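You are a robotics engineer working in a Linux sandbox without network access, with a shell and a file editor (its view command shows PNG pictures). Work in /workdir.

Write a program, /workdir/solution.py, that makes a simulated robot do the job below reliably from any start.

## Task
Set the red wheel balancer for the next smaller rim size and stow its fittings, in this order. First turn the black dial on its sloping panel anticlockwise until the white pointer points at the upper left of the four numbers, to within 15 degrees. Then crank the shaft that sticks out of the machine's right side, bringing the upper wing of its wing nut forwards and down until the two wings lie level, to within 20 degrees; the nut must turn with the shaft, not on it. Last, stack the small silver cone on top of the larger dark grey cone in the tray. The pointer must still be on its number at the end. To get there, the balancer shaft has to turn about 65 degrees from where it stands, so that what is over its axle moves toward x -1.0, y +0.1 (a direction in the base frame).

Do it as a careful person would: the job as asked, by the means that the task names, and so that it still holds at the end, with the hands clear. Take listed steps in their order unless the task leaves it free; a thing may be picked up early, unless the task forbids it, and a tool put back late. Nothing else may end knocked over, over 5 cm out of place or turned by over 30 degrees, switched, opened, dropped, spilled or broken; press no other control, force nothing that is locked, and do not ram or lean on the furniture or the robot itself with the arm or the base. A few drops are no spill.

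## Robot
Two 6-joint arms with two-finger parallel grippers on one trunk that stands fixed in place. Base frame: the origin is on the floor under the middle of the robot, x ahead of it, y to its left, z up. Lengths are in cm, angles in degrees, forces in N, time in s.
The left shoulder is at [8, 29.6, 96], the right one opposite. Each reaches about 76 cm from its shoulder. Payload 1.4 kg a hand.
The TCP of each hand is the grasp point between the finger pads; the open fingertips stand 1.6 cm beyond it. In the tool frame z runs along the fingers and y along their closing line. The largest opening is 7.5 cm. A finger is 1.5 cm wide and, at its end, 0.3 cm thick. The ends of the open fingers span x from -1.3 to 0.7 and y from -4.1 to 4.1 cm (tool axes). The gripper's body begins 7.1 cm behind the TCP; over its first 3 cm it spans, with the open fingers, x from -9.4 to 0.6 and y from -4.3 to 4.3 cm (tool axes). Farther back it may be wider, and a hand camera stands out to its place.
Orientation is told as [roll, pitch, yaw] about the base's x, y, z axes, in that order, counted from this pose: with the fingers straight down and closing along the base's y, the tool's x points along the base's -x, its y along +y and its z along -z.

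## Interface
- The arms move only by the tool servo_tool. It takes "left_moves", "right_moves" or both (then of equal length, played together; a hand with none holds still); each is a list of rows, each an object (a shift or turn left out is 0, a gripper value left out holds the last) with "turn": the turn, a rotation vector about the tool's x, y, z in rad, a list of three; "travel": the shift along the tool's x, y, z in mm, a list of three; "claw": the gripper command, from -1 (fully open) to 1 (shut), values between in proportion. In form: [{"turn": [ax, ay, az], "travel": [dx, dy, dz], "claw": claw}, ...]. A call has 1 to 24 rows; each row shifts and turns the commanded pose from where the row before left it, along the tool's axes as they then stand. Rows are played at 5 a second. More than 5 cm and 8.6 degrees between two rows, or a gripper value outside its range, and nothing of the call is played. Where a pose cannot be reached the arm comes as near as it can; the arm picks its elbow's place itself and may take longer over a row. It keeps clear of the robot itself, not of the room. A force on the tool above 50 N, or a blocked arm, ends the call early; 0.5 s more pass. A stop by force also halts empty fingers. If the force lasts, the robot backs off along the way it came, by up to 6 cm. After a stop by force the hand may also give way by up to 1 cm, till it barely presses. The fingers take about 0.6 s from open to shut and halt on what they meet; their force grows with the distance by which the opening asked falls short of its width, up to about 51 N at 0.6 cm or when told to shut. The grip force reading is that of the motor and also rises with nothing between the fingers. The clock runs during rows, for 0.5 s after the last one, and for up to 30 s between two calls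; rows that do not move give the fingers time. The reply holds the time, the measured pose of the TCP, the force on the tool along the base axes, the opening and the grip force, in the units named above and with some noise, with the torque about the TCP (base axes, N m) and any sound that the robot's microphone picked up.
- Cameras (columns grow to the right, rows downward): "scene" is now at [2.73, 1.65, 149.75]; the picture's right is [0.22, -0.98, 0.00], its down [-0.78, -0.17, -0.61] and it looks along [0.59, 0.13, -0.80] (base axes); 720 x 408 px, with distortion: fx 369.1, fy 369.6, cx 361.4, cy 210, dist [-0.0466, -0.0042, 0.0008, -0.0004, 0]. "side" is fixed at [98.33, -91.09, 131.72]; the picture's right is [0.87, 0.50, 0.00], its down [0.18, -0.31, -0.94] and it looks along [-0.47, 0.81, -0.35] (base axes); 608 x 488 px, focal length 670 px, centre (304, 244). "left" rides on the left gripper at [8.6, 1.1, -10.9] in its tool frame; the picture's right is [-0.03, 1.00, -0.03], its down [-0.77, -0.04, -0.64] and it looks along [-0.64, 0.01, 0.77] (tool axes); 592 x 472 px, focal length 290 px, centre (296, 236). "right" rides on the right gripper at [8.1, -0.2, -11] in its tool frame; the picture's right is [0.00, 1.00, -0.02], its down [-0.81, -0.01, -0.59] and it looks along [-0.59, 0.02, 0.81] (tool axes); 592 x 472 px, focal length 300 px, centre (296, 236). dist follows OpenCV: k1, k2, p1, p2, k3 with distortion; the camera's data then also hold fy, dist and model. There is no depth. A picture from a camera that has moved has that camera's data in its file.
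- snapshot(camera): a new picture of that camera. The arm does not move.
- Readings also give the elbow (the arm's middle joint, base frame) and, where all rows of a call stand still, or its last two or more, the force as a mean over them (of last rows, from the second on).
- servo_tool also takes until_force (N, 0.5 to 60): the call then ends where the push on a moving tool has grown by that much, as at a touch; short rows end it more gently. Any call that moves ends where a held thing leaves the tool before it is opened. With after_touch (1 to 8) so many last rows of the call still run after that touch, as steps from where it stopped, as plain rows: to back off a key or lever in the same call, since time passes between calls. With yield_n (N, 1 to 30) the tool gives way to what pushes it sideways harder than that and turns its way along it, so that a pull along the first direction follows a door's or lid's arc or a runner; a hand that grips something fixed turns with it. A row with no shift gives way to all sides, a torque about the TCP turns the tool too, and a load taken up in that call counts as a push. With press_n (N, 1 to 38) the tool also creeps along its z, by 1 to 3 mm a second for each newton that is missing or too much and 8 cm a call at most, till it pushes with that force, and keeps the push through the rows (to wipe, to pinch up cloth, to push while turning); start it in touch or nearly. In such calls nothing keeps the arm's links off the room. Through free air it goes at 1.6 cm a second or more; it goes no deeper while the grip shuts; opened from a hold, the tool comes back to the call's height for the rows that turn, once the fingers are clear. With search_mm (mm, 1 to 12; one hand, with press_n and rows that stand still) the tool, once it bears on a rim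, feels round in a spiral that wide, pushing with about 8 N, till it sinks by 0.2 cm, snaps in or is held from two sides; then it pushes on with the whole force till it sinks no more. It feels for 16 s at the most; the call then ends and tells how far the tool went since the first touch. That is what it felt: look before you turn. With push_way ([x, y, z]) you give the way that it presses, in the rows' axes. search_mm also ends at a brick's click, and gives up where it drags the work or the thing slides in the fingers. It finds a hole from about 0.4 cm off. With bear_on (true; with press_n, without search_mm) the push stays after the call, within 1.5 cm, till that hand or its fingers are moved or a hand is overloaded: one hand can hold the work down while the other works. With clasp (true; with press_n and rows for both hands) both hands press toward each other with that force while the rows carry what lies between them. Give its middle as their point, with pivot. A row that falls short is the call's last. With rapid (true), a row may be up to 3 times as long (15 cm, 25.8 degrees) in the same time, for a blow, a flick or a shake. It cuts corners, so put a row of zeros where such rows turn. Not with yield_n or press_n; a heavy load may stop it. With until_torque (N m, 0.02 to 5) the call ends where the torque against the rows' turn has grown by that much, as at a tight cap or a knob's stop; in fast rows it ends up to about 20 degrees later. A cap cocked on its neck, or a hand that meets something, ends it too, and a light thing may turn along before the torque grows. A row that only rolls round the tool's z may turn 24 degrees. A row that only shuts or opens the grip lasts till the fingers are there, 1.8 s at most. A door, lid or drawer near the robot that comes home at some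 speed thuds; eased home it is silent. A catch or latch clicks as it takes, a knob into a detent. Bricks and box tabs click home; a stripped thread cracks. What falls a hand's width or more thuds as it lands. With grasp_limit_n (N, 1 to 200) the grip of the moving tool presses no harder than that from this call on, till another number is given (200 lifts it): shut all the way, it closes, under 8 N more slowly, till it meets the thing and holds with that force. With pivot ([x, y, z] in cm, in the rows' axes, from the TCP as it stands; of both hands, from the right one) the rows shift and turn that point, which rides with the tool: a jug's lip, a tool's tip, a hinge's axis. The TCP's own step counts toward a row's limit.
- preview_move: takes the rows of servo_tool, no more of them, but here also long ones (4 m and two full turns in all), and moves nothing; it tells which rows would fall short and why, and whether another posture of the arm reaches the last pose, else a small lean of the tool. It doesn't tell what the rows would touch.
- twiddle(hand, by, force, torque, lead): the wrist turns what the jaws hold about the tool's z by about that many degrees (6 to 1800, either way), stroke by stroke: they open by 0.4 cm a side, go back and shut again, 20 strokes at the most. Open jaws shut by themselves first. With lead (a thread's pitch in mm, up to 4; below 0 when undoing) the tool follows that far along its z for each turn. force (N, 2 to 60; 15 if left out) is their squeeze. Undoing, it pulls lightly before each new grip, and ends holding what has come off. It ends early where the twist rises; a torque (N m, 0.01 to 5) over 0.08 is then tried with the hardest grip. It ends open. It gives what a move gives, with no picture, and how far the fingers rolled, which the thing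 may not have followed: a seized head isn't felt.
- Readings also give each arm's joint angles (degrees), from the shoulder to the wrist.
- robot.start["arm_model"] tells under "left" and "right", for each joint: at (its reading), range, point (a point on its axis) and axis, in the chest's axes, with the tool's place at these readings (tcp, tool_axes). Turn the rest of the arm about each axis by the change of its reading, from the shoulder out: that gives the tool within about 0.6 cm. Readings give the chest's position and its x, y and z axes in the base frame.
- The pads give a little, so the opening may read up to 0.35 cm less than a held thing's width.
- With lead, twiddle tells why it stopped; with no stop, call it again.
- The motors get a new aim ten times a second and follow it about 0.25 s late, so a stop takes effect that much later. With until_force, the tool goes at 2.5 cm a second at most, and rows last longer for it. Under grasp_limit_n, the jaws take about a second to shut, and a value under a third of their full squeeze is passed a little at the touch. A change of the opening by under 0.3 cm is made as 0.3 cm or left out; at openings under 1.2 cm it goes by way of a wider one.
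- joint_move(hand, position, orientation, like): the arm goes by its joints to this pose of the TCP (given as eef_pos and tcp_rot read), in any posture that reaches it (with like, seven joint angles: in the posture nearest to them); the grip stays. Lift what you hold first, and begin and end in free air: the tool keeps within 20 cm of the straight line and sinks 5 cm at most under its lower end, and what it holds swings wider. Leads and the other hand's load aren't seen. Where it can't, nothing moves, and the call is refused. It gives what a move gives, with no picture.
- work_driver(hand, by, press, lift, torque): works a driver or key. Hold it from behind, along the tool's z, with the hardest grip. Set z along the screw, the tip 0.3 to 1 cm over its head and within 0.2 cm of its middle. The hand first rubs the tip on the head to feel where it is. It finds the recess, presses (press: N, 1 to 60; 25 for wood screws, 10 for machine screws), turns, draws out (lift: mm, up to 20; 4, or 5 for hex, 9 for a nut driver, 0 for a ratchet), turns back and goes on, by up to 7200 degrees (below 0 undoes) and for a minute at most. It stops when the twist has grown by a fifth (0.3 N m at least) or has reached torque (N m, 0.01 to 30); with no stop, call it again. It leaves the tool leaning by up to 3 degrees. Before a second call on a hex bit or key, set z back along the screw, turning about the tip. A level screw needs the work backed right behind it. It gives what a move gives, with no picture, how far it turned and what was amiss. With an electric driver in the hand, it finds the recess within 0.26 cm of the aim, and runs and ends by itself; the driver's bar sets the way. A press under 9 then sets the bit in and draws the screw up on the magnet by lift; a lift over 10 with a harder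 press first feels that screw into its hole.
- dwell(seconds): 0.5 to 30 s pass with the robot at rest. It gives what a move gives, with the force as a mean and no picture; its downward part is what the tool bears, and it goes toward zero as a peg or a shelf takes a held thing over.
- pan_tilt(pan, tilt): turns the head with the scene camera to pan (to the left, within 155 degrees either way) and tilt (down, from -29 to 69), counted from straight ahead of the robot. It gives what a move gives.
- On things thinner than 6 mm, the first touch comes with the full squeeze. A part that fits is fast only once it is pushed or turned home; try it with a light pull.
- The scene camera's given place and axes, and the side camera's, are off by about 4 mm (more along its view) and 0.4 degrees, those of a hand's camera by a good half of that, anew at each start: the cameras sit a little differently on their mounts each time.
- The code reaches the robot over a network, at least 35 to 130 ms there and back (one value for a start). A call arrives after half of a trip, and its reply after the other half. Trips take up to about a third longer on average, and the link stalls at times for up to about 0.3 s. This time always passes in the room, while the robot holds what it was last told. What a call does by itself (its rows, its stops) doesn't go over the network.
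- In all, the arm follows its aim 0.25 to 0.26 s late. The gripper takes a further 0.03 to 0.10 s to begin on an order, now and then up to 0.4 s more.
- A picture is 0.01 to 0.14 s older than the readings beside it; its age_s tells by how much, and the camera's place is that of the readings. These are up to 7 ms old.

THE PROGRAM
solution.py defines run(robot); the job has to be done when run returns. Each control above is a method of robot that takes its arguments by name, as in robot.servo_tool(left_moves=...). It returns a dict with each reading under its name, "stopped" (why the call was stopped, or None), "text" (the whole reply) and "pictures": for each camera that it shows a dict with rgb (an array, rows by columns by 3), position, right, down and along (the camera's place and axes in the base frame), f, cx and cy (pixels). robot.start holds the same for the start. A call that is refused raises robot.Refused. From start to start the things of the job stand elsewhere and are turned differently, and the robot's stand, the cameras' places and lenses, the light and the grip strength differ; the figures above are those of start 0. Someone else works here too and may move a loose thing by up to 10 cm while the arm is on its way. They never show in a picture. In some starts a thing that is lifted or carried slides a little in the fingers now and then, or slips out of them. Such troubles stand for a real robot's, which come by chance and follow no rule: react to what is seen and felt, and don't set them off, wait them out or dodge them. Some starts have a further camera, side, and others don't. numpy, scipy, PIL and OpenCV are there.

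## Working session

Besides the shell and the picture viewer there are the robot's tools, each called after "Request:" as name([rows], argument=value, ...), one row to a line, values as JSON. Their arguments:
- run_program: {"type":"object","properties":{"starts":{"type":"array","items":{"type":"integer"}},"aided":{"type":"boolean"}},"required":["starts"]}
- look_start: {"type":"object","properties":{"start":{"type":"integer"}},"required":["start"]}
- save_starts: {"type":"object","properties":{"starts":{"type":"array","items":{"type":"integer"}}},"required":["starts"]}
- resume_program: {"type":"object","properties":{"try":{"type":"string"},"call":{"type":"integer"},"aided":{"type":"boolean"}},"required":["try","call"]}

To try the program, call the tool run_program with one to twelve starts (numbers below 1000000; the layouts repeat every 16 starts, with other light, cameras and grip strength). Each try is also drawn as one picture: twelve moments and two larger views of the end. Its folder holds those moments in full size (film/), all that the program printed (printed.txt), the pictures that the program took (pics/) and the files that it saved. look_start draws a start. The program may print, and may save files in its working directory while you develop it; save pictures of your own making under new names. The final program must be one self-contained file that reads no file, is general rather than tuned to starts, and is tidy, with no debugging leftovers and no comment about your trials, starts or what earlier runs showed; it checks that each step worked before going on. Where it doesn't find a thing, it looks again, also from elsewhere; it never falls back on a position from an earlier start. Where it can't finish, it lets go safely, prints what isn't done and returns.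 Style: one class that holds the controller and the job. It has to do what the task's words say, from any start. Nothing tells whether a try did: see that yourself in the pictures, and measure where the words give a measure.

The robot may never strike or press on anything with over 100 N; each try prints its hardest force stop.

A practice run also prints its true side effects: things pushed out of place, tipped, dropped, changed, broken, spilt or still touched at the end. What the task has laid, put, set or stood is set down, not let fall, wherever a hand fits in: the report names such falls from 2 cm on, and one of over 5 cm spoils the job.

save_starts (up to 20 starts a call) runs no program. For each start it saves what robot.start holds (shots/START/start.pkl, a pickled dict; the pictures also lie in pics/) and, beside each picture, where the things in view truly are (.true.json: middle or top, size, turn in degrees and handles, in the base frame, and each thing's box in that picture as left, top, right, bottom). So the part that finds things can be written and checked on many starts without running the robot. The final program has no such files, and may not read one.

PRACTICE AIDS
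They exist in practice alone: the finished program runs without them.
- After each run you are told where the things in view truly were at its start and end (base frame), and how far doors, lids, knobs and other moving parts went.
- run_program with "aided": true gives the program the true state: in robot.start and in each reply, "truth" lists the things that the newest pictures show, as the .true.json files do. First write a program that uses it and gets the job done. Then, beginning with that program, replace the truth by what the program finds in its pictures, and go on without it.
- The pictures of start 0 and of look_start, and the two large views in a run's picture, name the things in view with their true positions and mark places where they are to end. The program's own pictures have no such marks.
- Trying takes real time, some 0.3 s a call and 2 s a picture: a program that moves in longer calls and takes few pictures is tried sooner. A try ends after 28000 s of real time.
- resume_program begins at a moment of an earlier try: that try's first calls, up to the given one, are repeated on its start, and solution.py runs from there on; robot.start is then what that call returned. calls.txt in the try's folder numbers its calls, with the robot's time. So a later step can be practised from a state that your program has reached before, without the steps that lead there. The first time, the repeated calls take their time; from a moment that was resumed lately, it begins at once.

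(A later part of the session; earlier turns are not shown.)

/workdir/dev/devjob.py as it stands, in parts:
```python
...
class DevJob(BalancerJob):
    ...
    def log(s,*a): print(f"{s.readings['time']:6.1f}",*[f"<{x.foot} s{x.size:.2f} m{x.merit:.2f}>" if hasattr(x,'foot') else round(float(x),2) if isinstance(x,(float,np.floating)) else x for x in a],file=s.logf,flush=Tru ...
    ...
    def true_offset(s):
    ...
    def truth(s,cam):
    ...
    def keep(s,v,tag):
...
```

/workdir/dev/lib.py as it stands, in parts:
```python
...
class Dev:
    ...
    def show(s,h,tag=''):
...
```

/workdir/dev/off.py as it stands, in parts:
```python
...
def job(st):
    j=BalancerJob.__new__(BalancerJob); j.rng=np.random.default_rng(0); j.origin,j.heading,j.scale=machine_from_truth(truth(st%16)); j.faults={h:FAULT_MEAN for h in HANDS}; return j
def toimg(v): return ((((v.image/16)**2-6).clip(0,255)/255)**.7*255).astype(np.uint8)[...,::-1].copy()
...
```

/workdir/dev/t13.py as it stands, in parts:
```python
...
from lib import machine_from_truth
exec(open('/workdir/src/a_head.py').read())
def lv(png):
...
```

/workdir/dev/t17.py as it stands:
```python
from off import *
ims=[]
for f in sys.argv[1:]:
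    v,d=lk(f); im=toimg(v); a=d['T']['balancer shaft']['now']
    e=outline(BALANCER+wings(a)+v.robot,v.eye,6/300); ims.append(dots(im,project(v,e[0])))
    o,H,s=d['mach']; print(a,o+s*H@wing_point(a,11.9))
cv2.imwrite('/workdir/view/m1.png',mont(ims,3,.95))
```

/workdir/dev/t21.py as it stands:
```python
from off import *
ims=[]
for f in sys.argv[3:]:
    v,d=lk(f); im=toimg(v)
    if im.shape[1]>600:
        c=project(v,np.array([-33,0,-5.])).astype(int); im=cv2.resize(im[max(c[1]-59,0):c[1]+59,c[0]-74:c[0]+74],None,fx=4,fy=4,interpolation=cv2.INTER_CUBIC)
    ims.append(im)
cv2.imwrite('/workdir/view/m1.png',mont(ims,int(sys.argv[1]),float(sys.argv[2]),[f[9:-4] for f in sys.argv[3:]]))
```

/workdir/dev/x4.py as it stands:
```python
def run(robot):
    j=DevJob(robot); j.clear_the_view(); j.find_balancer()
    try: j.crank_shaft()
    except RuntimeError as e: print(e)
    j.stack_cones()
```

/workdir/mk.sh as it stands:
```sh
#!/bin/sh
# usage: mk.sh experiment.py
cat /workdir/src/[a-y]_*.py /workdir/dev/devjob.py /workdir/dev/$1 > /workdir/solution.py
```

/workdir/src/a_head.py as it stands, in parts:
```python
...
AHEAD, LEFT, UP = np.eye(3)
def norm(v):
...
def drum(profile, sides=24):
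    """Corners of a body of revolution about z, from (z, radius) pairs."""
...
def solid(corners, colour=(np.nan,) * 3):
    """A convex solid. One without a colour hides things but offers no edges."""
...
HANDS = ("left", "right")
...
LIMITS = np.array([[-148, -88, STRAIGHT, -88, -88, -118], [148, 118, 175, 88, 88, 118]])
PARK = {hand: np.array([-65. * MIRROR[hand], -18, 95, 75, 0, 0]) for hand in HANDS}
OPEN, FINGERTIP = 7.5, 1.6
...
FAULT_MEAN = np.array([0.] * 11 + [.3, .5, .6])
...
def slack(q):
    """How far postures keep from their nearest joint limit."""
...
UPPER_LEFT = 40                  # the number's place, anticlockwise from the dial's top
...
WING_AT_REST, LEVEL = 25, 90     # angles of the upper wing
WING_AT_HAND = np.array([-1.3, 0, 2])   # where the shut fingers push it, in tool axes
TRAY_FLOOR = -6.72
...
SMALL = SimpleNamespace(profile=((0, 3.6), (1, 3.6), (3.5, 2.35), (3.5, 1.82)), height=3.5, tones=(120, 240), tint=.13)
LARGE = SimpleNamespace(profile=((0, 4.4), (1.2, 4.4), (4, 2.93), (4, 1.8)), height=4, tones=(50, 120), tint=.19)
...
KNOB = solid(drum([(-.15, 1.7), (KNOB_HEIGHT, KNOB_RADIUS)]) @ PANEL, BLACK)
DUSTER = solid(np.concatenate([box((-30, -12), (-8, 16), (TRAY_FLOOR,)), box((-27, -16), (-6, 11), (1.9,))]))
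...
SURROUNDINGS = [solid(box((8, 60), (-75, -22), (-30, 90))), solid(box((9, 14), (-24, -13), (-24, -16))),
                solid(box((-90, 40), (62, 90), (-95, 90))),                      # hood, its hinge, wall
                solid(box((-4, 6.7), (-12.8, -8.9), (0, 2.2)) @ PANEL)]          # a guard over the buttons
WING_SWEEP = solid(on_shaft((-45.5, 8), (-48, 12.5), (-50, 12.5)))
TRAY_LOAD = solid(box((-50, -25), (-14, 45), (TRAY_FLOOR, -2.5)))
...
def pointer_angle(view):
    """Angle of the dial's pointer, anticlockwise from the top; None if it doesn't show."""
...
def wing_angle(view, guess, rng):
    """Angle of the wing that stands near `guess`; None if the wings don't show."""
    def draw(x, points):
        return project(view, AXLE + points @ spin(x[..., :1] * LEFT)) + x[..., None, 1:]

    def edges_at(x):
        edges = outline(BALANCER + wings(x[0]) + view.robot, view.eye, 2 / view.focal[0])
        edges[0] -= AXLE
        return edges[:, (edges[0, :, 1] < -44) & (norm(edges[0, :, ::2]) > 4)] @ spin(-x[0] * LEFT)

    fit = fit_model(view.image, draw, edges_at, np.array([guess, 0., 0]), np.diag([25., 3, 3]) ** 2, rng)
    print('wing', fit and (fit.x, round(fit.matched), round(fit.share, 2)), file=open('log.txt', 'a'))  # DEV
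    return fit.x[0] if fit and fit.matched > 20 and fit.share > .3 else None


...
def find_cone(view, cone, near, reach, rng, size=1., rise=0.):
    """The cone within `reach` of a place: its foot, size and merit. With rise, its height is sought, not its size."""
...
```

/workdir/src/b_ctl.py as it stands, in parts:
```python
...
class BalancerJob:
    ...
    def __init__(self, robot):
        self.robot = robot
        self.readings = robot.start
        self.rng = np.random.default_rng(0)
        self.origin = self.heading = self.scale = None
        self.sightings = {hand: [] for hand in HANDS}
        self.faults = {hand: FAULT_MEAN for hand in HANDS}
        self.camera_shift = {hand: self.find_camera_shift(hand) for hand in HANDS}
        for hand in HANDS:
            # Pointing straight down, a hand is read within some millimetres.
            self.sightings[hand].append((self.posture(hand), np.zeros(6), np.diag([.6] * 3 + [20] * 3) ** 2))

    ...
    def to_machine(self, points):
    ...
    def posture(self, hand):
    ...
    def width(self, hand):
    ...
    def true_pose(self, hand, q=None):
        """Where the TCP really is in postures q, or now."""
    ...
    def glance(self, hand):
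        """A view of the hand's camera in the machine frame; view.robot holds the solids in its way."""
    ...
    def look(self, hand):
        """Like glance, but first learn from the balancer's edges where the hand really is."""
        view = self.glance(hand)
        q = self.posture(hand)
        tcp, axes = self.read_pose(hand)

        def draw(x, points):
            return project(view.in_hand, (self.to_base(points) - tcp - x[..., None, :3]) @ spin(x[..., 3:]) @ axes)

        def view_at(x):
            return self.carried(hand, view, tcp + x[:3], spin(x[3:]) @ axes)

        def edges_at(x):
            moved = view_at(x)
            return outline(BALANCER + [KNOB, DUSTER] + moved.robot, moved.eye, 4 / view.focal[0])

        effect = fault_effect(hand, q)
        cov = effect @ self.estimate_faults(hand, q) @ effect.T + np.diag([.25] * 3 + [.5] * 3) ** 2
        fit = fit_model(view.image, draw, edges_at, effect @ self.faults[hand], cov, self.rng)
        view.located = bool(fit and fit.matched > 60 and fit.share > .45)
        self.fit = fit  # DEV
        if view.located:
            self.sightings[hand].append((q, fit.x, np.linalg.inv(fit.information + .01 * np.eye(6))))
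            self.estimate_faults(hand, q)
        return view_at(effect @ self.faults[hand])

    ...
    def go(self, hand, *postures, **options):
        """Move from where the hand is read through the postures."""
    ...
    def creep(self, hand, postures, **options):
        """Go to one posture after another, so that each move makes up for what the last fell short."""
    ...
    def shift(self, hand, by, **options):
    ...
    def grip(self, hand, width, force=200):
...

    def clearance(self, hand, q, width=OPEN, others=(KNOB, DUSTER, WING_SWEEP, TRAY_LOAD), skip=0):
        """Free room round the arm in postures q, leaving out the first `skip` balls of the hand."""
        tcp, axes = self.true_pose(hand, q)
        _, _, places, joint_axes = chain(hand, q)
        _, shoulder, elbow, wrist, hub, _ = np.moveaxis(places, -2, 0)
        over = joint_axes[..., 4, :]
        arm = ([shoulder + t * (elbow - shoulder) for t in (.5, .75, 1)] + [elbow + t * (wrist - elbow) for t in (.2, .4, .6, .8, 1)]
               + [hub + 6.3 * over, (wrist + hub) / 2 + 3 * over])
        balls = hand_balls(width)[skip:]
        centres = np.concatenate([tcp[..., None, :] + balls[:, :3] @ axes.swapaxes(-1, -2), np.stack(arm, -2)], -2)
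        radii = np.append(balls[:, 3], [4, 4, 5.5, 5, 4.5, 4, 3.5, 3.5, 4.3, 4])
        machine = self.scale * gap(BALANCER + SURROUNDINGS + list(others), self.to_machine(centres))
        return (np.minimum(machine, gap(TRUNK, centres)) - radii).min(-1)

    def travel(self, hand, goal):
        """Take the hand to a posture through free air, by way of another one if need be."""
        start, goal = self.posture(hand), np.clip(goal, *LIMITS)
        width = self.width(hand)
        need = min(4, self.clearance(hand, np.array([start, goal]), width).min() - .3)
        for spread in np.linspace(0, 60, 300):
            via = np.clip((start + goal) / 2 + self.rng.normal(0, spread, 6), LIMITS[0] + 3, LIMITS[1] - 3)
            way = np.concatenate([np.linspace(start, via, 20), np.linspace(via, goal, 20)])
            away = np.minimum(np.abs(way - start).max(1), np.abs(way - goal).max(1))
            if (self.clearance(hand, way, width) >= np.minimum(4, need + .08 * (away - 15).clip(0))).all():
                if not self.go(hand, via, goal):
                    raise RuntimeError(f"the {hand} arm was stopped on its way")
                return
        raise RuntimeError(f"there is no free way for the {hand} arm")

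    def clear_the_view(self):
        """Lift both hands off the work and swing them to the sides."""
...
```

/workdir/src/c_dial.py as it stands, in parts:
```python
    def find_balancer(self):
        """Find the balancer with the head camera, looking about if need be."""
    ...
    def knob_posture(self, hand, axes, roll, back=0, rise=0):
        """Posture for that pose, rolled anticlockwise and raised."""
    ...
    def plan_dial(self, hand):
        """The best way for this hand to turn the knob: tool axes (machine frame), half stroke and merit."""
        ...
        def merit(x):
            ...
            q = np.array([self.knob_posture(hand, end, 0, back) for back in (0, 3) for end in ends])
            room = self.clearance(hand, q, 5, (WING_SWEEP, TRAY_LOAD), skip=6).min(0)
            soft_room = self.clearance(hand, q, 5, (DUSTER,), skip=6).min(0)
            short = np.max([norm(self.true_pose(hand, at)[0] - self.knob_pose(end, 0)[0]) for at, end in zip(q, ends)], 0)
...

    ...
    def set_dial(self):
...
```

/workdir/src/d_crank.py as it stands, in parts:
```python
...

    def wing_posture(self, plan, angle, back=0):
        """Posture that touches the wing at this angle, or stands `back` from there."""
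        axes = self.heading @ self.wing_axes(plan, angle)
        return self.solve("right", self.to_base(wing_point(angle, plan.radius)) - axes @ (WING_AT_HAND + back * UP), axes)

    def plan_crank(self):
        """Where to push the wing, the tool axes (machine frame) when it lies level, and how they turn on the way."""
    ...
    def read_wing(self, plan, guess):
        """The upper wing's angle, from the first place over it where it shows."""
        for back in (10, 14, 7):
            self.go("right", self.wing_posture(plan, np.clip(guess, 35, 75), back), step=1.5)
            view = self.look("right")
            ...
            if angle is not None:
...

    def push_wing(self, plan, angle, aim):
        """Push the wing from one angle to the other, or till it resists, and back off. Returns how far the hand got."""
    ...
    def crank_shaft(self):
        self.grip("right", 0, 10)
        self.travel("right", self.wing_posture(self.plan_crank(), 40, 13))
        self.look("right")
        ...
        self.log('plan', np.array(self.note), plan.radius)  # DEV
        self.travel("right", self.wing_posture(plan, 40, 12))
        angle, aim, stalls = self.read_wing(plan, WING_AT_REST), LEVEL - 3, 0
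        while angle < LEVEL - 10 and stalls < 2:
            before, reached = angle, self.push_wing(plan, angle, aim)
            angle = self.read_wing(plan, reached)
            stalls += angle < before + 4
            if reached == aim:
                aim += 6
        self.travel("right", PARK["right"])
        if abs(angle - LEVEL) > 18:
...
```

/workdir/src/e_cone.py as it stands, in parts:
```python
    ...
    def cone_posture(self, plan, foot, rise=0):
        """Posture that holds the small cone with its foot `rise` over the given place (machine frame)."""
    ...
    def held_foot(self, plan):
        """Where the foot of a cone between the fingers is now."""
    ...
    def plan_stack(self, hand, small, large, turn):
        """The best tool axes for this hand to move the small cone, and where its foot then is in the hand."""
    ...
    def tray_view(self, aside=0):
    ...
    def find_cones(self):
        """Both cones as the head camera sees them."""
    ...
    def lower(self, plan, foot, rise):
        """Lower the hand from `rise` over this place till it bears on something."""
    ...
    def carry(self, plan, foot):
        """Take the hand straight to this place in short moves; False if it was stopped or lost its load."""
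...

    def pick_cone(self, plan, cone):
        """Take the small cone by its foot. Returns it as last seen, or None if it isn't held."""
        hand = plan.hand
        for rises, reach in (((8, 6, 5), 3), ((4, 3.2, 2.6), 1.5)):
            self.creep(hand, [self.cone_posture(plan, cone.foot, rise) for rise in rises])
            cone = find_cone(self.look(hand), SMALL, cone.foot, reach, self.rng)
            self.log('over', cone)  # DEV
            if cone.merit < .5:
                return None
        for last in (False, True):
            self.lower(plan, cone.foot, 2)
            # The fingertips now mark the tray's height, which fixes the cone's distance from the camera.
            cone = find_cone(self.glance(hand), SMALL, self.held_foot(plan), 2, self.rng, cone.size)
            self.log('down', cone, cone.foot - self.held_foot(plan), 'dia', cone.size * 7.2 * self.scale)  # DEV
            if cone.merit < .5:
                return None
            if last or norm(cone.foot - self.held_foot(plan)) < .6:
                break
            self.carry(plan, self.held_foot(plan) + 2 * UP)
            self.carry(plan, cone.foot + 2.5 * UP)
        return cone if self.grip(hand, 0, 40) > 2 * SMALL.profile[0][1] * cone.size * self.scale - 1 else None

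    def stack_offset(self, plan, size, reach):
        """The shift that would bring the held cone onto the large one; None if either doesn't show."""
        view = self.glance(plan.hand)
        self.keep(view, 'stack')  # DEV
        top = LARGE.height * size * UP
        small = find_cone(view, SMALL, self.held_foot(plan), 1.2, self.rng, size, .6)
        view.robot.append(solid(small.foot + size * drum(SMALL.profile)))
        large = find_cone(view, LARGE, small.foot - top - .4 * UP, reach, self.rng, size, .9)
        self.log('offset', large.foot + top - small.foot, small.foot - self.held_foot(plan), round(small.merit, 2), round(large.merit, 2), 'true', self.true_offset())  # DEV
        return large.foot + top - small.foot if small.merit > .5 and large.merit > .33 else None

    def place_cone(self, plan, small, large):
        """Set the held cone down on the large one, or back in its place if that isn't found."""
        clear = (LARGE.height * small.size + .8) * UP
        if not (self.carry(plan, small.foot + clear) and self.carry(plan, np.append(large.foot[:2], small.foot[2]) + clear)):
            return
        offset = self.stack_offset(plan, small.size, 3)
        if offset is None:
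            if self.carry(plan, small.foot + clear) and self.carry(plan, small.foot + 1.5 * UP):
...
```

View /workdir/view/m1.png

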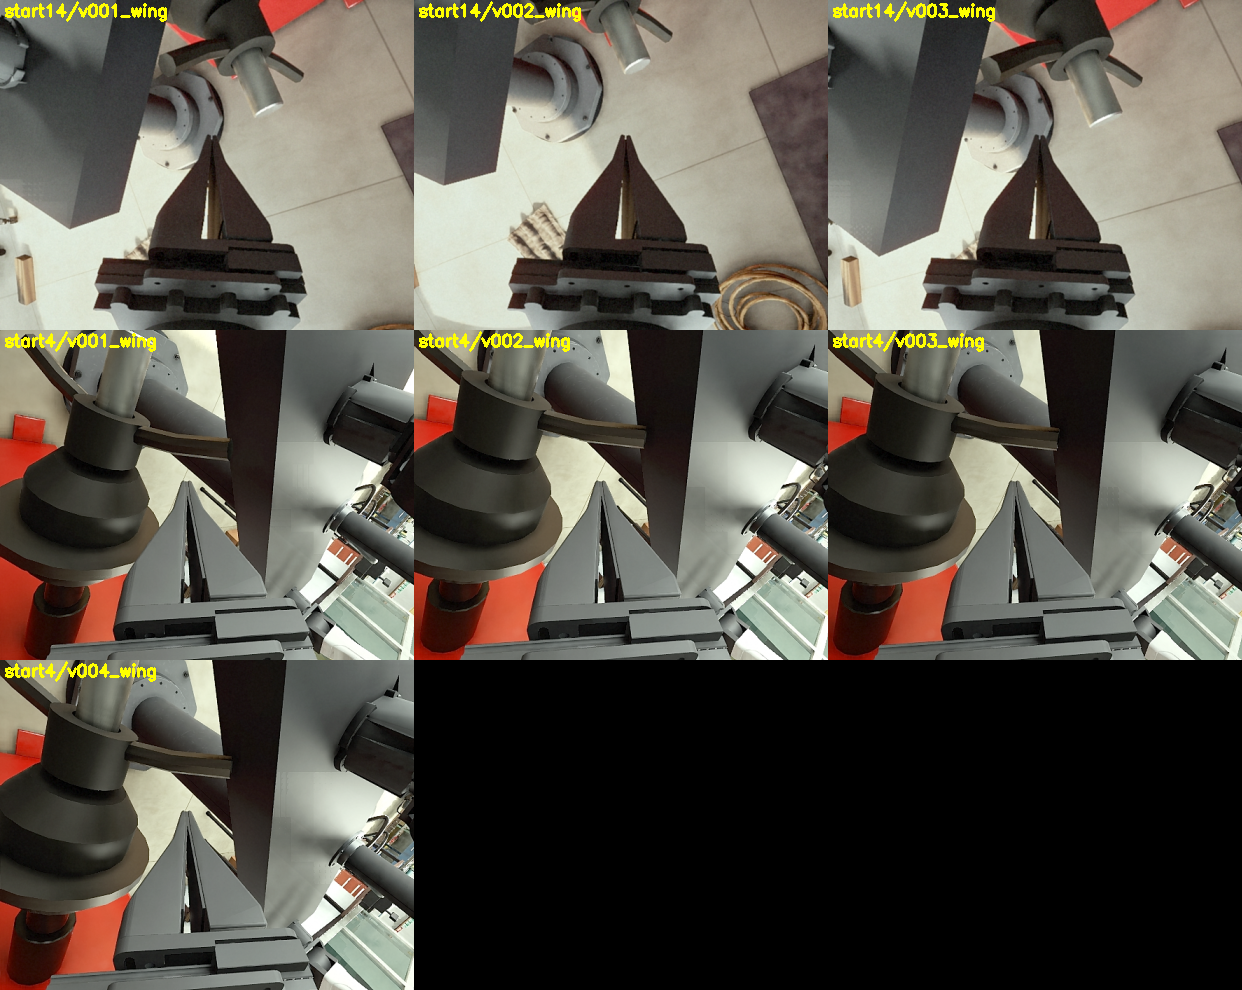

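```bash
cd /workdir && python dev/t17.py runs/020_start14/v00[13]*wing.pkl runs/020_start4/v002*wing.pkl; cat dev/t16.py; python dev/t16.py
```

```text
25.0 [  8.5 -46.9  84.2]
25.0 [  8.5 -46.9  84.2]
39.2 [ 17.1 -30.3  82.2]
from off import *
for st in range(16):
    j=job(st); t=time.time(); p=j.plan_crank(); n=j.note
    Q=np.array([j.wing_posture(p,*a) for a in ((40,12),(25,13),(90,14))])
    print(st,np.array(n[:4]),round(p.radius,1),'z',j.wing_axes(p,25)[:,2],p.axes[:,2],'x',p.axes[:,0],j.wing_posture(p,25).round(),j.wing_posture(p,90).round(),slack(Q),j.clearance('right',Q,0))
0 [ 4.2 10.2 -6.4] 9.5 z [-0.4 -0.  -0.9] [ 0.1  0.  -1. ] x [ 0.4 -0.9 -0. ] [  12.   52.   84.   65.    6. -105.] [ 19.  42. 133.  -1.   1. -89.] [12.9 -8.1 28.5] [6.9 8.6 5.4]
1 [ 4.7 10.6 -6. ] 9.5 z [-0.2  0.1 -1. ] [ 0.2 -0.1 -1. ] x [ 0.4 -0.9  0.2] [  10.   56.   71.   65.    7. -107.] [ 19.  47. 120.   4. -10. -99.] [12.4 -9.6 22.9] [7.5 9.  6.2]
2 [ 5.  10.2 -5.7] 9.5 z [-0.   0.1 -1. ] [ 0.1  0.  -1. ] x [ 0.4 -0.9  0. ] [  16.   45.   69.   65.    3. -106.] [ 20.  41. 100.  35.  -1. -95.] [  5.4 -10.8  23.5] [7.6 9.6 4.6]
3 [ 1.9 13.7 -6.2] 7.2 z [-0.5 -0.2 -0.8] [-0.3 -0.2 -0.9] x [ 0.5 -0.9 -0. ] [ -1.  27. 126.  60.  13. -74.] [ 14.  24. 147.  27.  10. -67.] [ 5.8 -2.2 21.8] [3.5 5.4 1.6]
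4 [ 1.9 10.5 -6.3] 7.3 z [-0.6 -0.  -0.8] [-0.3 -0.2 -0.9] x [ 0.5 -0.9  0. ] [-14.  31. 123.  63.  16. -80.] [  9.  25. 147.  27.   7. -70.] [ 3.7 -5.5 22.1] [3.1 5.  2. ]
5 [ 4.2 10.4 -5.2] 9.5 z [-0.1  0.  -1. ] [-0. -0. -1.] x [ 0.1 -1.   0. ] [ -12.   48.   75.   64.    0. -104.] [ -12.   43.  108.   30.   -3. -107.] [ 6.8 -8.6 11.7] [7.5 9.5 4.2]
6 [ 4.6 10.4 -5.9] 9.5 z [-0.2  0.  -1. ] [ 0.1 -0.  -1. ] x [ 0.4 -0.9  0. ] [   1.   41.   82.   65.    3. -107.] [   5.   32.  122.   21.   -1. -105.] [ 7.6 -8.6 13.2] [7.4 9.2 4.8]
7 [ 3.1 12.5 -6.4] 9.2 z [-0.6  0.1 -0.8] [-0.3 -0.1 -0.9] x [ 0.5 -0.9 -0.1] [  1.  24. 123.  63.  29. -77.] [ 29.  26. 139.  30.  15. -54.] [ 3.6 -5.6 21.7] [4.2 6.1 1. ]
8 [ 2.  12.5 -6.3] 7.3 z [-0.6 -0.  -0.8] [-0.3 -0.2 -0.9] x [ 0.5 -0.9  0. ] [ -3.  22. 128.  61.  21. -83.] [ 21.  21. 145.  30.  11. -55.] [ 4.6 -3.6 20.2] [3.3 5.2 1.8]
9 [ 4.  28.7 -6.6] 9.5 z [-0.8 -0.  -0.6] [ 0.  -0.2 -1. ] x [ 0.6 -0.8  0.1] [ 25.  52. 106.  42.  49. -50.] [ 58.  57. 100.  31.   1. -16.] [26.7 11.8 32.6] [4.6 4.2 5.2]
10 [ 4.1 11.9 -5.9] 9.5 z [-0.1  0.  -1. ] [ 0.1 -0.1 -1. ] x [ 0.5 -0.9  0.2] [  19.   67.   55.   64.    4. -105.] [ 25.  60.  97.  17.  -8. -98.] [ 14.5 -11.3  23. ] [8.  9.6 6.1]
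11 [ 4.1 10.6 -5.2] 9.5 z [ 0.1  0.2 -1. ] [ 0.1 -0.1 -1. ] x [ 0.4 -0.9  0.1] [   4.   55.   54.   65.   11. -107.] [   9.   50.   85.   40.   -3. -108.] [  5.4 -12.4  11.1] [7.9 9.2 4.8]
12 [ 4.  10.3 -5.6] 9.5 z [-0.1  0.  -1. ] [-0. -0. -1.] x [ 0.3 -1.   0. ] [  -3.   45.   75.   64.    2. -108.] [  -1.   41.  107.   32.   -2. -108.] [ 6.1 -8.5 10.9] [7.5 9.5 4.1]
13 [ 4.2 10.  -5.6] 9.5 z [-0.   0.1 -1. ] [ 0.1  0.  -1. ] x [ 0.4 -0.9  0. ] [  11.   68.   46.   66.    4. -107.] [  13.   60.   84.   31.    1. -105.] [10.4 -8.9 12.9] [8.  9.7 5.3]
14 [ 2.  10.2 -4.5] 8.3 z [-0.   0.7 -0.7] [-0.1  0.9 -0.5] x [0.  0.5 0.9] [-103.   35.  121.   64.   21.   56.] [-111.   65.  108.   64.   19.   15.] [-2.9 -5.7 -8.7] [5.9 6.  8.5]
15 [ 4.8 10.5 -6.3] 9.5 z [-0.4 -0.1 -0.9] [ 0.2 -0.1 -1. ] x [ 0.5 -0.9  0.2] [   5.   54.   82.   65.   -1. -103.] [  12.   44.  135.   -8.   -8. -102.] [14.5 -8.7 20.4] [7.2 8.8 6.2]
```

View /workdir/view/m1.png

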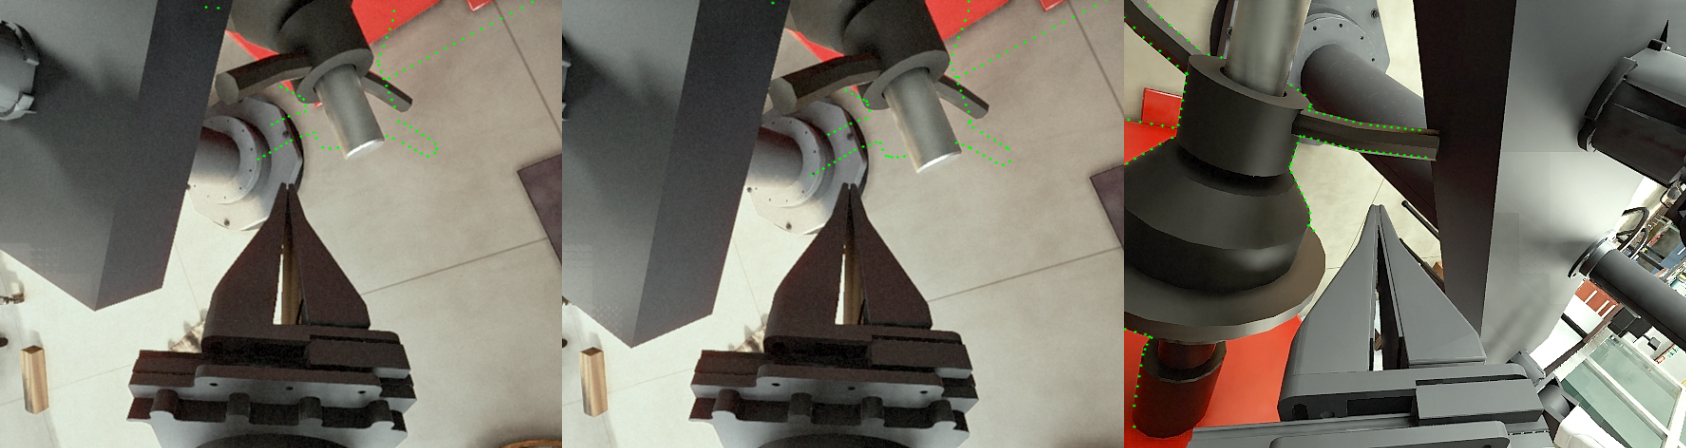

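```bash
cd /workdir && python dev/t21.py 4 0.62 runs/020_start{14,4,7}/v*stack.pkl $(ls runs/020_start9/v*stack.pkl | head -2) runs/020_start{14,4,7,9}/v*end.pkl
```

```text
(no output)
```

View /workdir/view/m1.png

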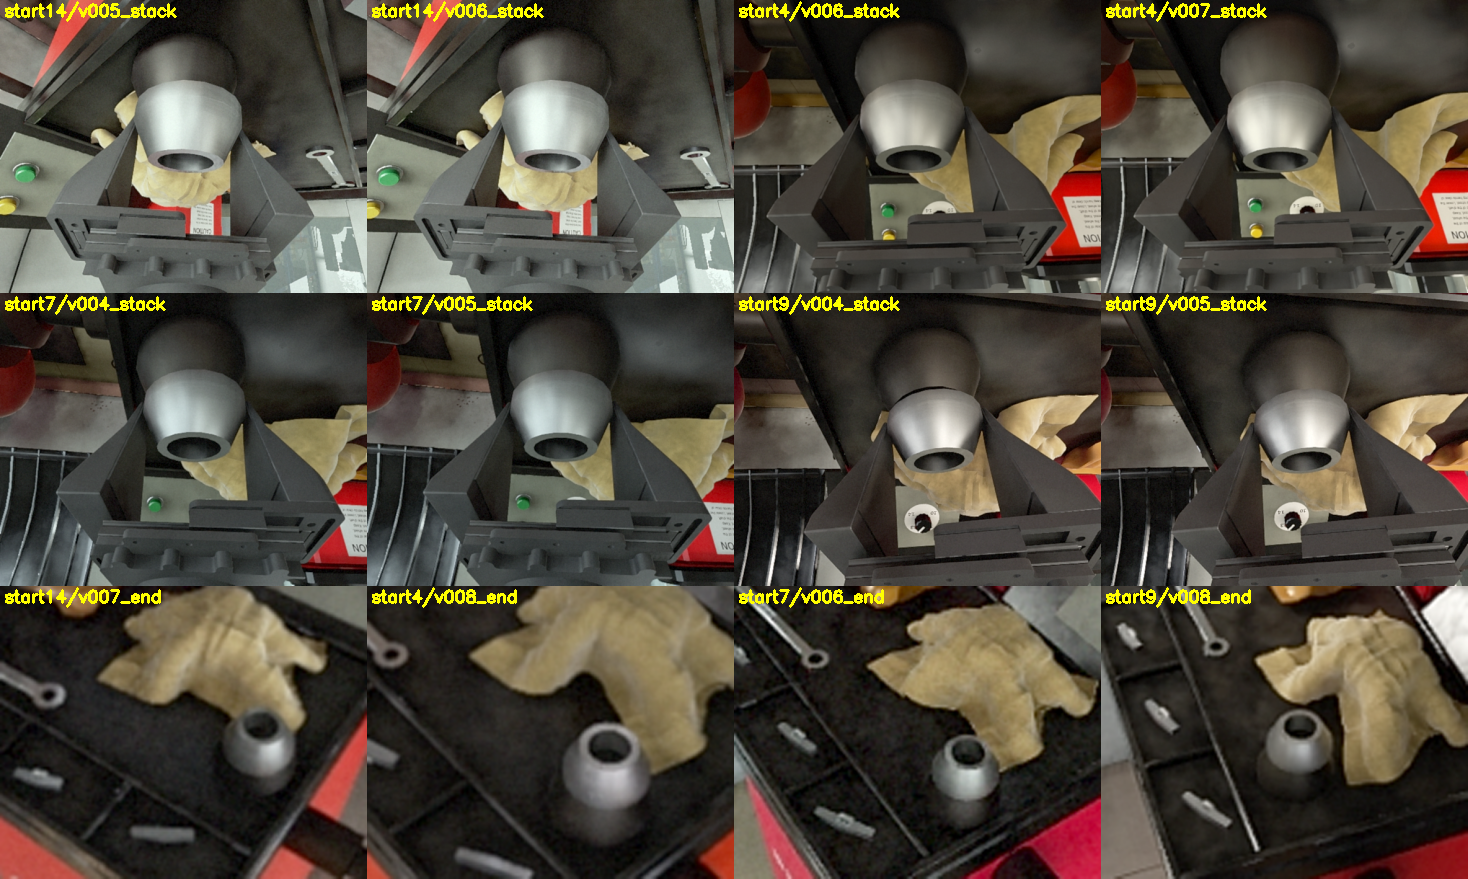

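```bash
cd /workdir && python - <<'E'
def sub(f,a,b):
    s=open(f).read(); assert s.count(a)==1,(f,a,s.count(a)); open(f,'w').write(s.replace(a,b))
f='src/e_cone.py'; s=open(f).read(); s=s[:s.index("    def pick_cone")]+'''    def pick_cone(self, plan, cone):
        """Take the small cone by its foot. Returns its place and size, or None if it isn't held."""
        hand = plan.hand
        for rises, reach in (((8, 6, 5), 3), ((4, 3.2, 2.6), 1.5)):
            self.creep(hand, [self.cone_posture(plan, cone.foot, rise) for rise in rises])
            view = self.look(hand)
            cone = find_cone(view, SMALL, cone.foot, reach, self.rng)
            self.keep(view, 'over'); self.log('over', cone)  # DEV
            if cone.merit < .55:
                return None
        for last in (False, False, True):
            self.lower(plan, cone.foot, 2)
            # The fingertips now mark the tray's height, and so how far from the camera the cone was.
            stretch = (self.held_foot(plan) - view.eye)[2] / (cone.foot - view.eye)[2]
            cone.foot, cone.size = view.eye + stretch * (cone.foot - view.eye), stretch * cone.size
            self.log('down', cone, cone.foot - self.held_foot(plan), 'dia', cone.size * 7.2 * self.scale)  # DEV
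            if last or norm(cone.foot - self.held_foot(plan)) < .6:
                break
            self.carry(plan, cone.foot + 2.5 * UP)
        return cone if self.grip(hand, 0, 40) > 2 * SMALL.profile[0][1] * cone.size * self.scale - 1 else None

    def find_seat(self, plan, size, near):
        """Where the held cone's foot has to go to stand on the large one; None if either doesn't show."""
        view = self.glance(plan.hand)
        small = find_cone(view, SMALL, self.held_foot(plan), 1.5, self.rng, size, .6)
        view.robot.append(solid(small.foot + size * drum(SMALL.profile)))
        large = find_cone(view, LARGE, near, 3, self.rng, size, .6)
        self.keep(view, 'beside'); self.log('offset', large.foot + 4 * size * UP - small.foot, small.foot - self.held_foot(plan), large.foot - near, small.merit, large.merit, 'true', self.true_offset())  # DEV
        if small.merit < .5 or large.merit < .42:
            return None
        return np.append((self.held_foot(plan) + large.foot - small.foot)[:2], near[2] + size * LARGE.height)

    def place_cone(self, plan, small, large):
        """Set the held cone down on the large one and return where. If that isn't found, put it back."""
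        near, clear = np.append(large.foot[:2], small.foot[2]), (LARGE.height * small.size + .9) * UP
        side = plan.axes[:, 1] * np.sign((small.foot - near) @ plan.axes[:, 1])
        if not (self.carry(plan, small.foot + clear) and self.carry(plan, near + 7.5 * side + clear)):
            return None
        seat = self.find_seat(plan, small.size, near)
        if seat is None:
            if self.carry(plan, small.foot + clear):
                self.lower(plan, small.foot, clear[2])
            return None
        for _ in range(3):
            if not self.carry(plan, seat + .9 * UP):
                return None
            self.lower(plan, seat, .5)
            self.keep(self.glance(plan.hand), 'stack'); self.log('set', seat - self.held_foot(plan), 'true', self.true_offset())  # DEV
            if norm((self.held_foot(plan) - seat)[:2]) < .6:
                break
        return seat

    def stack_cones(self):
        for turn in (0, 0, 35, -35, 0, 60):
            small, large = self.find_cones()
            plan = max((self.plan_stack(hand, small.foot, large.foot, turn) for hand in HANDS), key=lambda option: option.merit)
            hand = plan.hand
            self.grip(hand, OPEN)
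            self.travel(hand, self.cone_posture(plan, small.foot, 13))
            self.look(hand)
            plan = self.plan_stack(hand, small.foot, large.foot, turn)
            held = self.pick_cone(plan, small)
            self.log('picked', self.width(hand))  # DEV
            seat = held and self.place_cone(plan, held, large)
            self.grip(hand, OPEN)
            self.carry(plan, self.held_foot(plan) + 4 * UP)
            self.shift(hand, 5 * UP)
            self.travel(hand, PARK[hand])
            if seat is not None:
                view = self.tray_view()
                top = find_cone(view, SMALL, seat, 2, self.rng, held.size)
                self.keep(view, 'end'); self.log('end', top, top.foot - seat, top.foot - large.foot, 'true', self.true_offset())  # DEV
                if top.merit > .5:
                    self.loads.append(solid(top.foot + drum([(-LARGE.height, 5), (SMALL.height + .5, 4)])))
                    return
        raise RuntimeError("the small cone does not come to stand on the large one")
'''
open(f,'w').write(s)
f='src/b_ctl.py'
sub(f,"        self.sightings = {","        self.loads = [WING_SWEEP, TRAY_LOAD]\n        self.sightings = {")
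sub(f,"def clearance(self, hand, q, width=OPEN, others=(KNOB, DUSTER, WING_SWEEP, TRAY_LOAD), skip=0):","def clearance(self, hand, q, width, others, skip=0):")
sub(f,"""        width = self.width(hand)
        need = min(4, self.clearance(hand, np.array([start, goal]), width).min() - .3)""","""        width, others = self.width(hand), [KNOB, DUSTER] + self.loads
        need = min(4, self.clearance(hand, np.array([start, goal]), width, others).min() - .3)""")
sub(f,"self.clearance(hand, way, width) >=","self.clearance(hand, way, width, others) >=")
sub(f,"BALANCER + SURROUNDINGS + list(others)","BALANCER + SURROUNDINGS + others")
sub(f,"fit and fit.matched > 60 and fit.share > .45","fit and fit.matched * fit.share > 28 and fit.share > .45")
f='src/c_dial.py'
sub(f,"(WING_SWEEP, TRAY_LOAD), skip=6)","self.loads, skip=6)")
sub(f,"(DUSTER,), skip=6)","[DUSTER], skip=6)")
f='src/d_crank.py'
sub(f,'''    def wing_posture(self, plan, angle, back=0):
        """Posture that touches the wing at this angle, or stands `back` from there."""''','''    def wing_posture(self, plan, angle, back=0, aside=0):
        """Posture that touches the wing at this angle, or stands back and aside (toward the camera) from there."""''')
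sub(f,"(WING_AT_HAND + back * UP)","(WING_AT_HAND + [-aside, 0, back])")
sub(f,'''        for back in (10, 14, 7):
            self.go("right", self.wing_posture(plan, np.clip(guess, 35, 75), back), step=1.5)''','''        for back, aside in ((10, 1), (12, 5), (7, 0)):
            self.go("right", self.wing_posture(plan, np.clip(guess, 35, 75), back, aside), step=1.5)''')
sub(f,"self.plan_crank(), 40, 13)","self.plan_crank(), 40, 12, 4)")
sub(f,"self.wing_posture(plan, 40, 12))","self.wing_posture(plan, 40, 12, 2))")
sub(f,'''        angle, aim, stalls = self.read_wing(plan, WING_AT_REST), LEVEL - 3, 0
        while angle < LEVEL - 10 and stalls < 2:
            before, reached = angle, self.push_wing(plan, angle, aim)
            angle = self.read_wing(plan, reached)
            stalls += angle < before + 4
            if reached == aim:
                aim += 6
''','''        angle, aim, resisted = self.read_wing(plan, WING_AT_REST), LEVEL - 1, 0
        while angle < LEVEL - 10 and aim < LEVEL + 20 and resisted < 2:
            reached = self.push_wing(plan, angle, aim)
            angle = self.read_wing(plan, reached)
            if reached == aim:
                aim += 6
            else:
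                resisted += 1
''')
sub('src/a_head.py',"np.diag([25., 3, 3]) ** 2","np.diag([25., 2, 2]) ** 2")
open('src/f_run.py','w').write('''
    # The whole job.

    def check_pointer(self):
        """Read the pointer once more, from well above the stacked cones, and set it again if it has moved."""
        plan = max((self.plan_dial(hand) for hand in HANDS), key=lambda option: option.merit)
        for back, rise in ((6, 8), (9, 11)):
            self.travel(plan.hand, self.knob_posture(plan.hand, plan.axes, 0, back, rise))
            view = self.look(plan.hand)
            angle = pointer_angle(view) if view.located else None
            self.keep(view, 'check'); self.log('check', angle, round(200 - self.T['rim size dial']['now'] - 80) if self.T else '')  # DEV
            if angle is not None and abs(angle - UPPER_LEFT) < 13:
                self.travel(plan.hand, PARK[plan.hand])
                return
        self.travel(plan.hand, PARK[plan.hand])
        self.set_dial()

    def let_go(self):
        """Loosen each hand that is at the work, draw it back and park it."""
        for hand in HANDS:
            if self.origin is not None and np.abs(self.posture(hand) - PARK[hand]).max() > 15:
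                self.grip(hand, min(self.width(hand) + 1, OPEN))
                self.shift(hand, 3 * UP - 4 * self.true_pose(hand)[1][:, 2], step=1)
                self.travel(hand, PARK[hand])

    def run(self):
        steps = [("setting the dial", self.set_dial), ("cranking the shaft", self.crank_shaft),
                 ("stacking the cones", self.stack_cones), ("checking the pointer", self.check_pointer)]
        try:
            self.clear_the_view()
            self.find_balancer()
            while steps:
                steps[0][1]()
                del steps[0]
        except (RuntimeError, self.robot.Refused) as trouble:
            print(f"Stopped, since {trouble}. Not done: {', '.join(name for name, _ in steps)}.")
            try:
                self.let_go()
            except (RuntimeError, self.robot.Refused) as trouble:
                print(f"The hands are not parked, since {trouble}.")
''')
open('dev/x5.py','w').write("def run(robot):\n    DevJob(robot).run()\n")
sub('dev/off.py',"j.faults={h:FAULT_MEAN for h in HANDS};","j.faults={h:FAULT_MEAN for h in HANDS}; j.loads=[WING_SWEEP,TRAY_LOAD];")
E
cat > dev/t25.py <<'E'
from off import *
for st in range(16):
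    j=job(st); p=j.plan_crank()
    Q=np.array([j.wing_posture(p,*a) for a in ((40,12,4),(35,10,1),(75,10,1),(35,12,5),(75,12,5),(75,7,0))]); Qc=Q.clip(*LIMITS)
    T=truth(st); B=j.to_machine(np.array(T['big']['centre'])); B[2]=TRAY_FLOOR+4
    j.loads.append(solid(B + drum([(-LARGE.height, 5), (SMALL.height + .5, 4)])))
    d=max((j.plan_dial(h) for h in HANDS),key=lambda o:o.merit); K=np.array([j.knob_posture(d.hand,d.axes,0,*a) for a in((6,8),(9,11))])
    print(st,slack(Q).round(),j.clearance('right',Qc,0,[TRAY_LOAD]),d.hand,round(d.merit,1),slack(K),j.clearance(d.hand,K.clip(*LIMITS),7.5,j.loads+[KNOB,DUSTER]))
E
cd dev && python t25.py
```

```text
0 [ 9. 12. 22.  6. 15. 25.] [13.6 12.1 11.  14.3 12.1  8.8] left 11.2 [40.5 35.5] [2.2 2.6]
1 [ 8. 11. 17.  6. 11. 18.] [14.4 13.  10.4 15.  13.3  9.2] left 11.0 [38.9 38.8] [2.7 3.6]
2 [ 3.  7. 19. -2. 14. 21.] [15.4 13.5 11.4 15.8 12.9  9.2] left 7.3 [32.9 33. ] [3.9 6.6]
3 [ 6.  8. 25.  4. 20. 33.] [8.7 8.9 6.1 8.8 5.9 4.7] right 6.3 [14.  0.] [3.9 5.4]
4 [ 4.  6. 25.  2. 20. 32.] [7.9 8.8 6.  7.8 5.7 4.7] right 6.5 [18.7  0. ] [3.9 5.3]
5 [ 5.  8. 10.  0.  5. 12.] [15.  13.2 10.5 15.7 13.   8.2] left 6.2 [27.  26.7] [3.7 6.9]
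6 [ 5.  8. 11.  1.  5. 12.] [15.1 13.2 11.4 16.1 12.8  9. ] left 6.5 [31.5 31.5] [3.5 7. ]
7 [ 4.  6. 25.  2. 20. 32.] [ 9.7 10.4  7.3  9.8  7.1  6.4] right 1.2 [28. 27.] [2.  5.5]
8 [ 5.  7. 24.  3. 18. 31.] [8.2 8.7 5.9 8.3 5.5 4.9] right 4.7 [18.4 16.7] [4.3 6.4]
9 [29. 29. 43. 26. 43. 48.] [10.6  9.6  7.6  7.7  6.8  7.2] left 5.9 [22.5 22.1] [3.7 6.5]
10 [10. 13. 19.  6. 13. 20.] [14.1 12.6 10.5 12.9 12.7  8.7] left 10.6 [43.9 44. ] [2.8 3.8]
11 [  0.   6.   9. -11.   4.  10.] [14.6 14.3 11.5 12.6 13.3  9.1] left 6.2 [30.2 30.1] [3.5 6.9]
12 [ 4.  7.  9. -1.  4. 10.] [15.3 13.3 10.8 15.8 12.8  8.5] left 7.0 [27.5 27.4] [3.8 6.6]
13 [ 6.  9. 11. -6.  6. 12.] [13.1 13.4 11.3 10.7 12.6  9.2] left 7.7 [33.5 33.5] [3.4 5.5]
14 [-5.  1.  2. -5. -3.  9.] [9.1 7.7 5.6 9.7 6.3 4.2] right 10.4 [5.8 0. ] [2.4 3.9]
15 [11. 13. 16.  7.  9. 18.] [13.8 11.8 10.2 14.1 12.6  8.7] left 10.2 [39.1 39.1] [2.9 3.7]
```

```bash
cd /workdir && cat > dev/ed.py <<'E'
def sub(f,a,b):
    f='/workdir/'+f; s=open(f).read(); assert s.count(a)==1,(f,a,s.count(a)); open(f,'w').write(s.replace(a,b))
E
cd dev && python - <<'E'
from ed import sub
sub('src/f_run.py','''        self.travel(plan.hand, PARK[plan.hand])
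        self.set_dial()
''','''        raise RuntimeError("the pointer is not seen on its number")
''')
sub('src/f_run.py',", from well above the stacked cones, and set it again if it has moved.",", from well above the stacked cones.")
E
cd .. && ./mk.sh x5.py
cat > lg.sh <<'E'
#!/bin/sh
# usage: lg.sh run pattern-to-keep
for d in /workdir/runs/$1*; do echo "#### $(basename $d) $(cat $d/printed.txt | tail -3)"; cut -c1-200 $d/log.txt | sed 's/q \[[^]]*\]//; s/err \[[^]]*\]//; s/array//g; s/np.float64//g; s/  */ /g' | grep -E "$2"; done
E
chmod +x lg.sh
```

```text
(no output)
```

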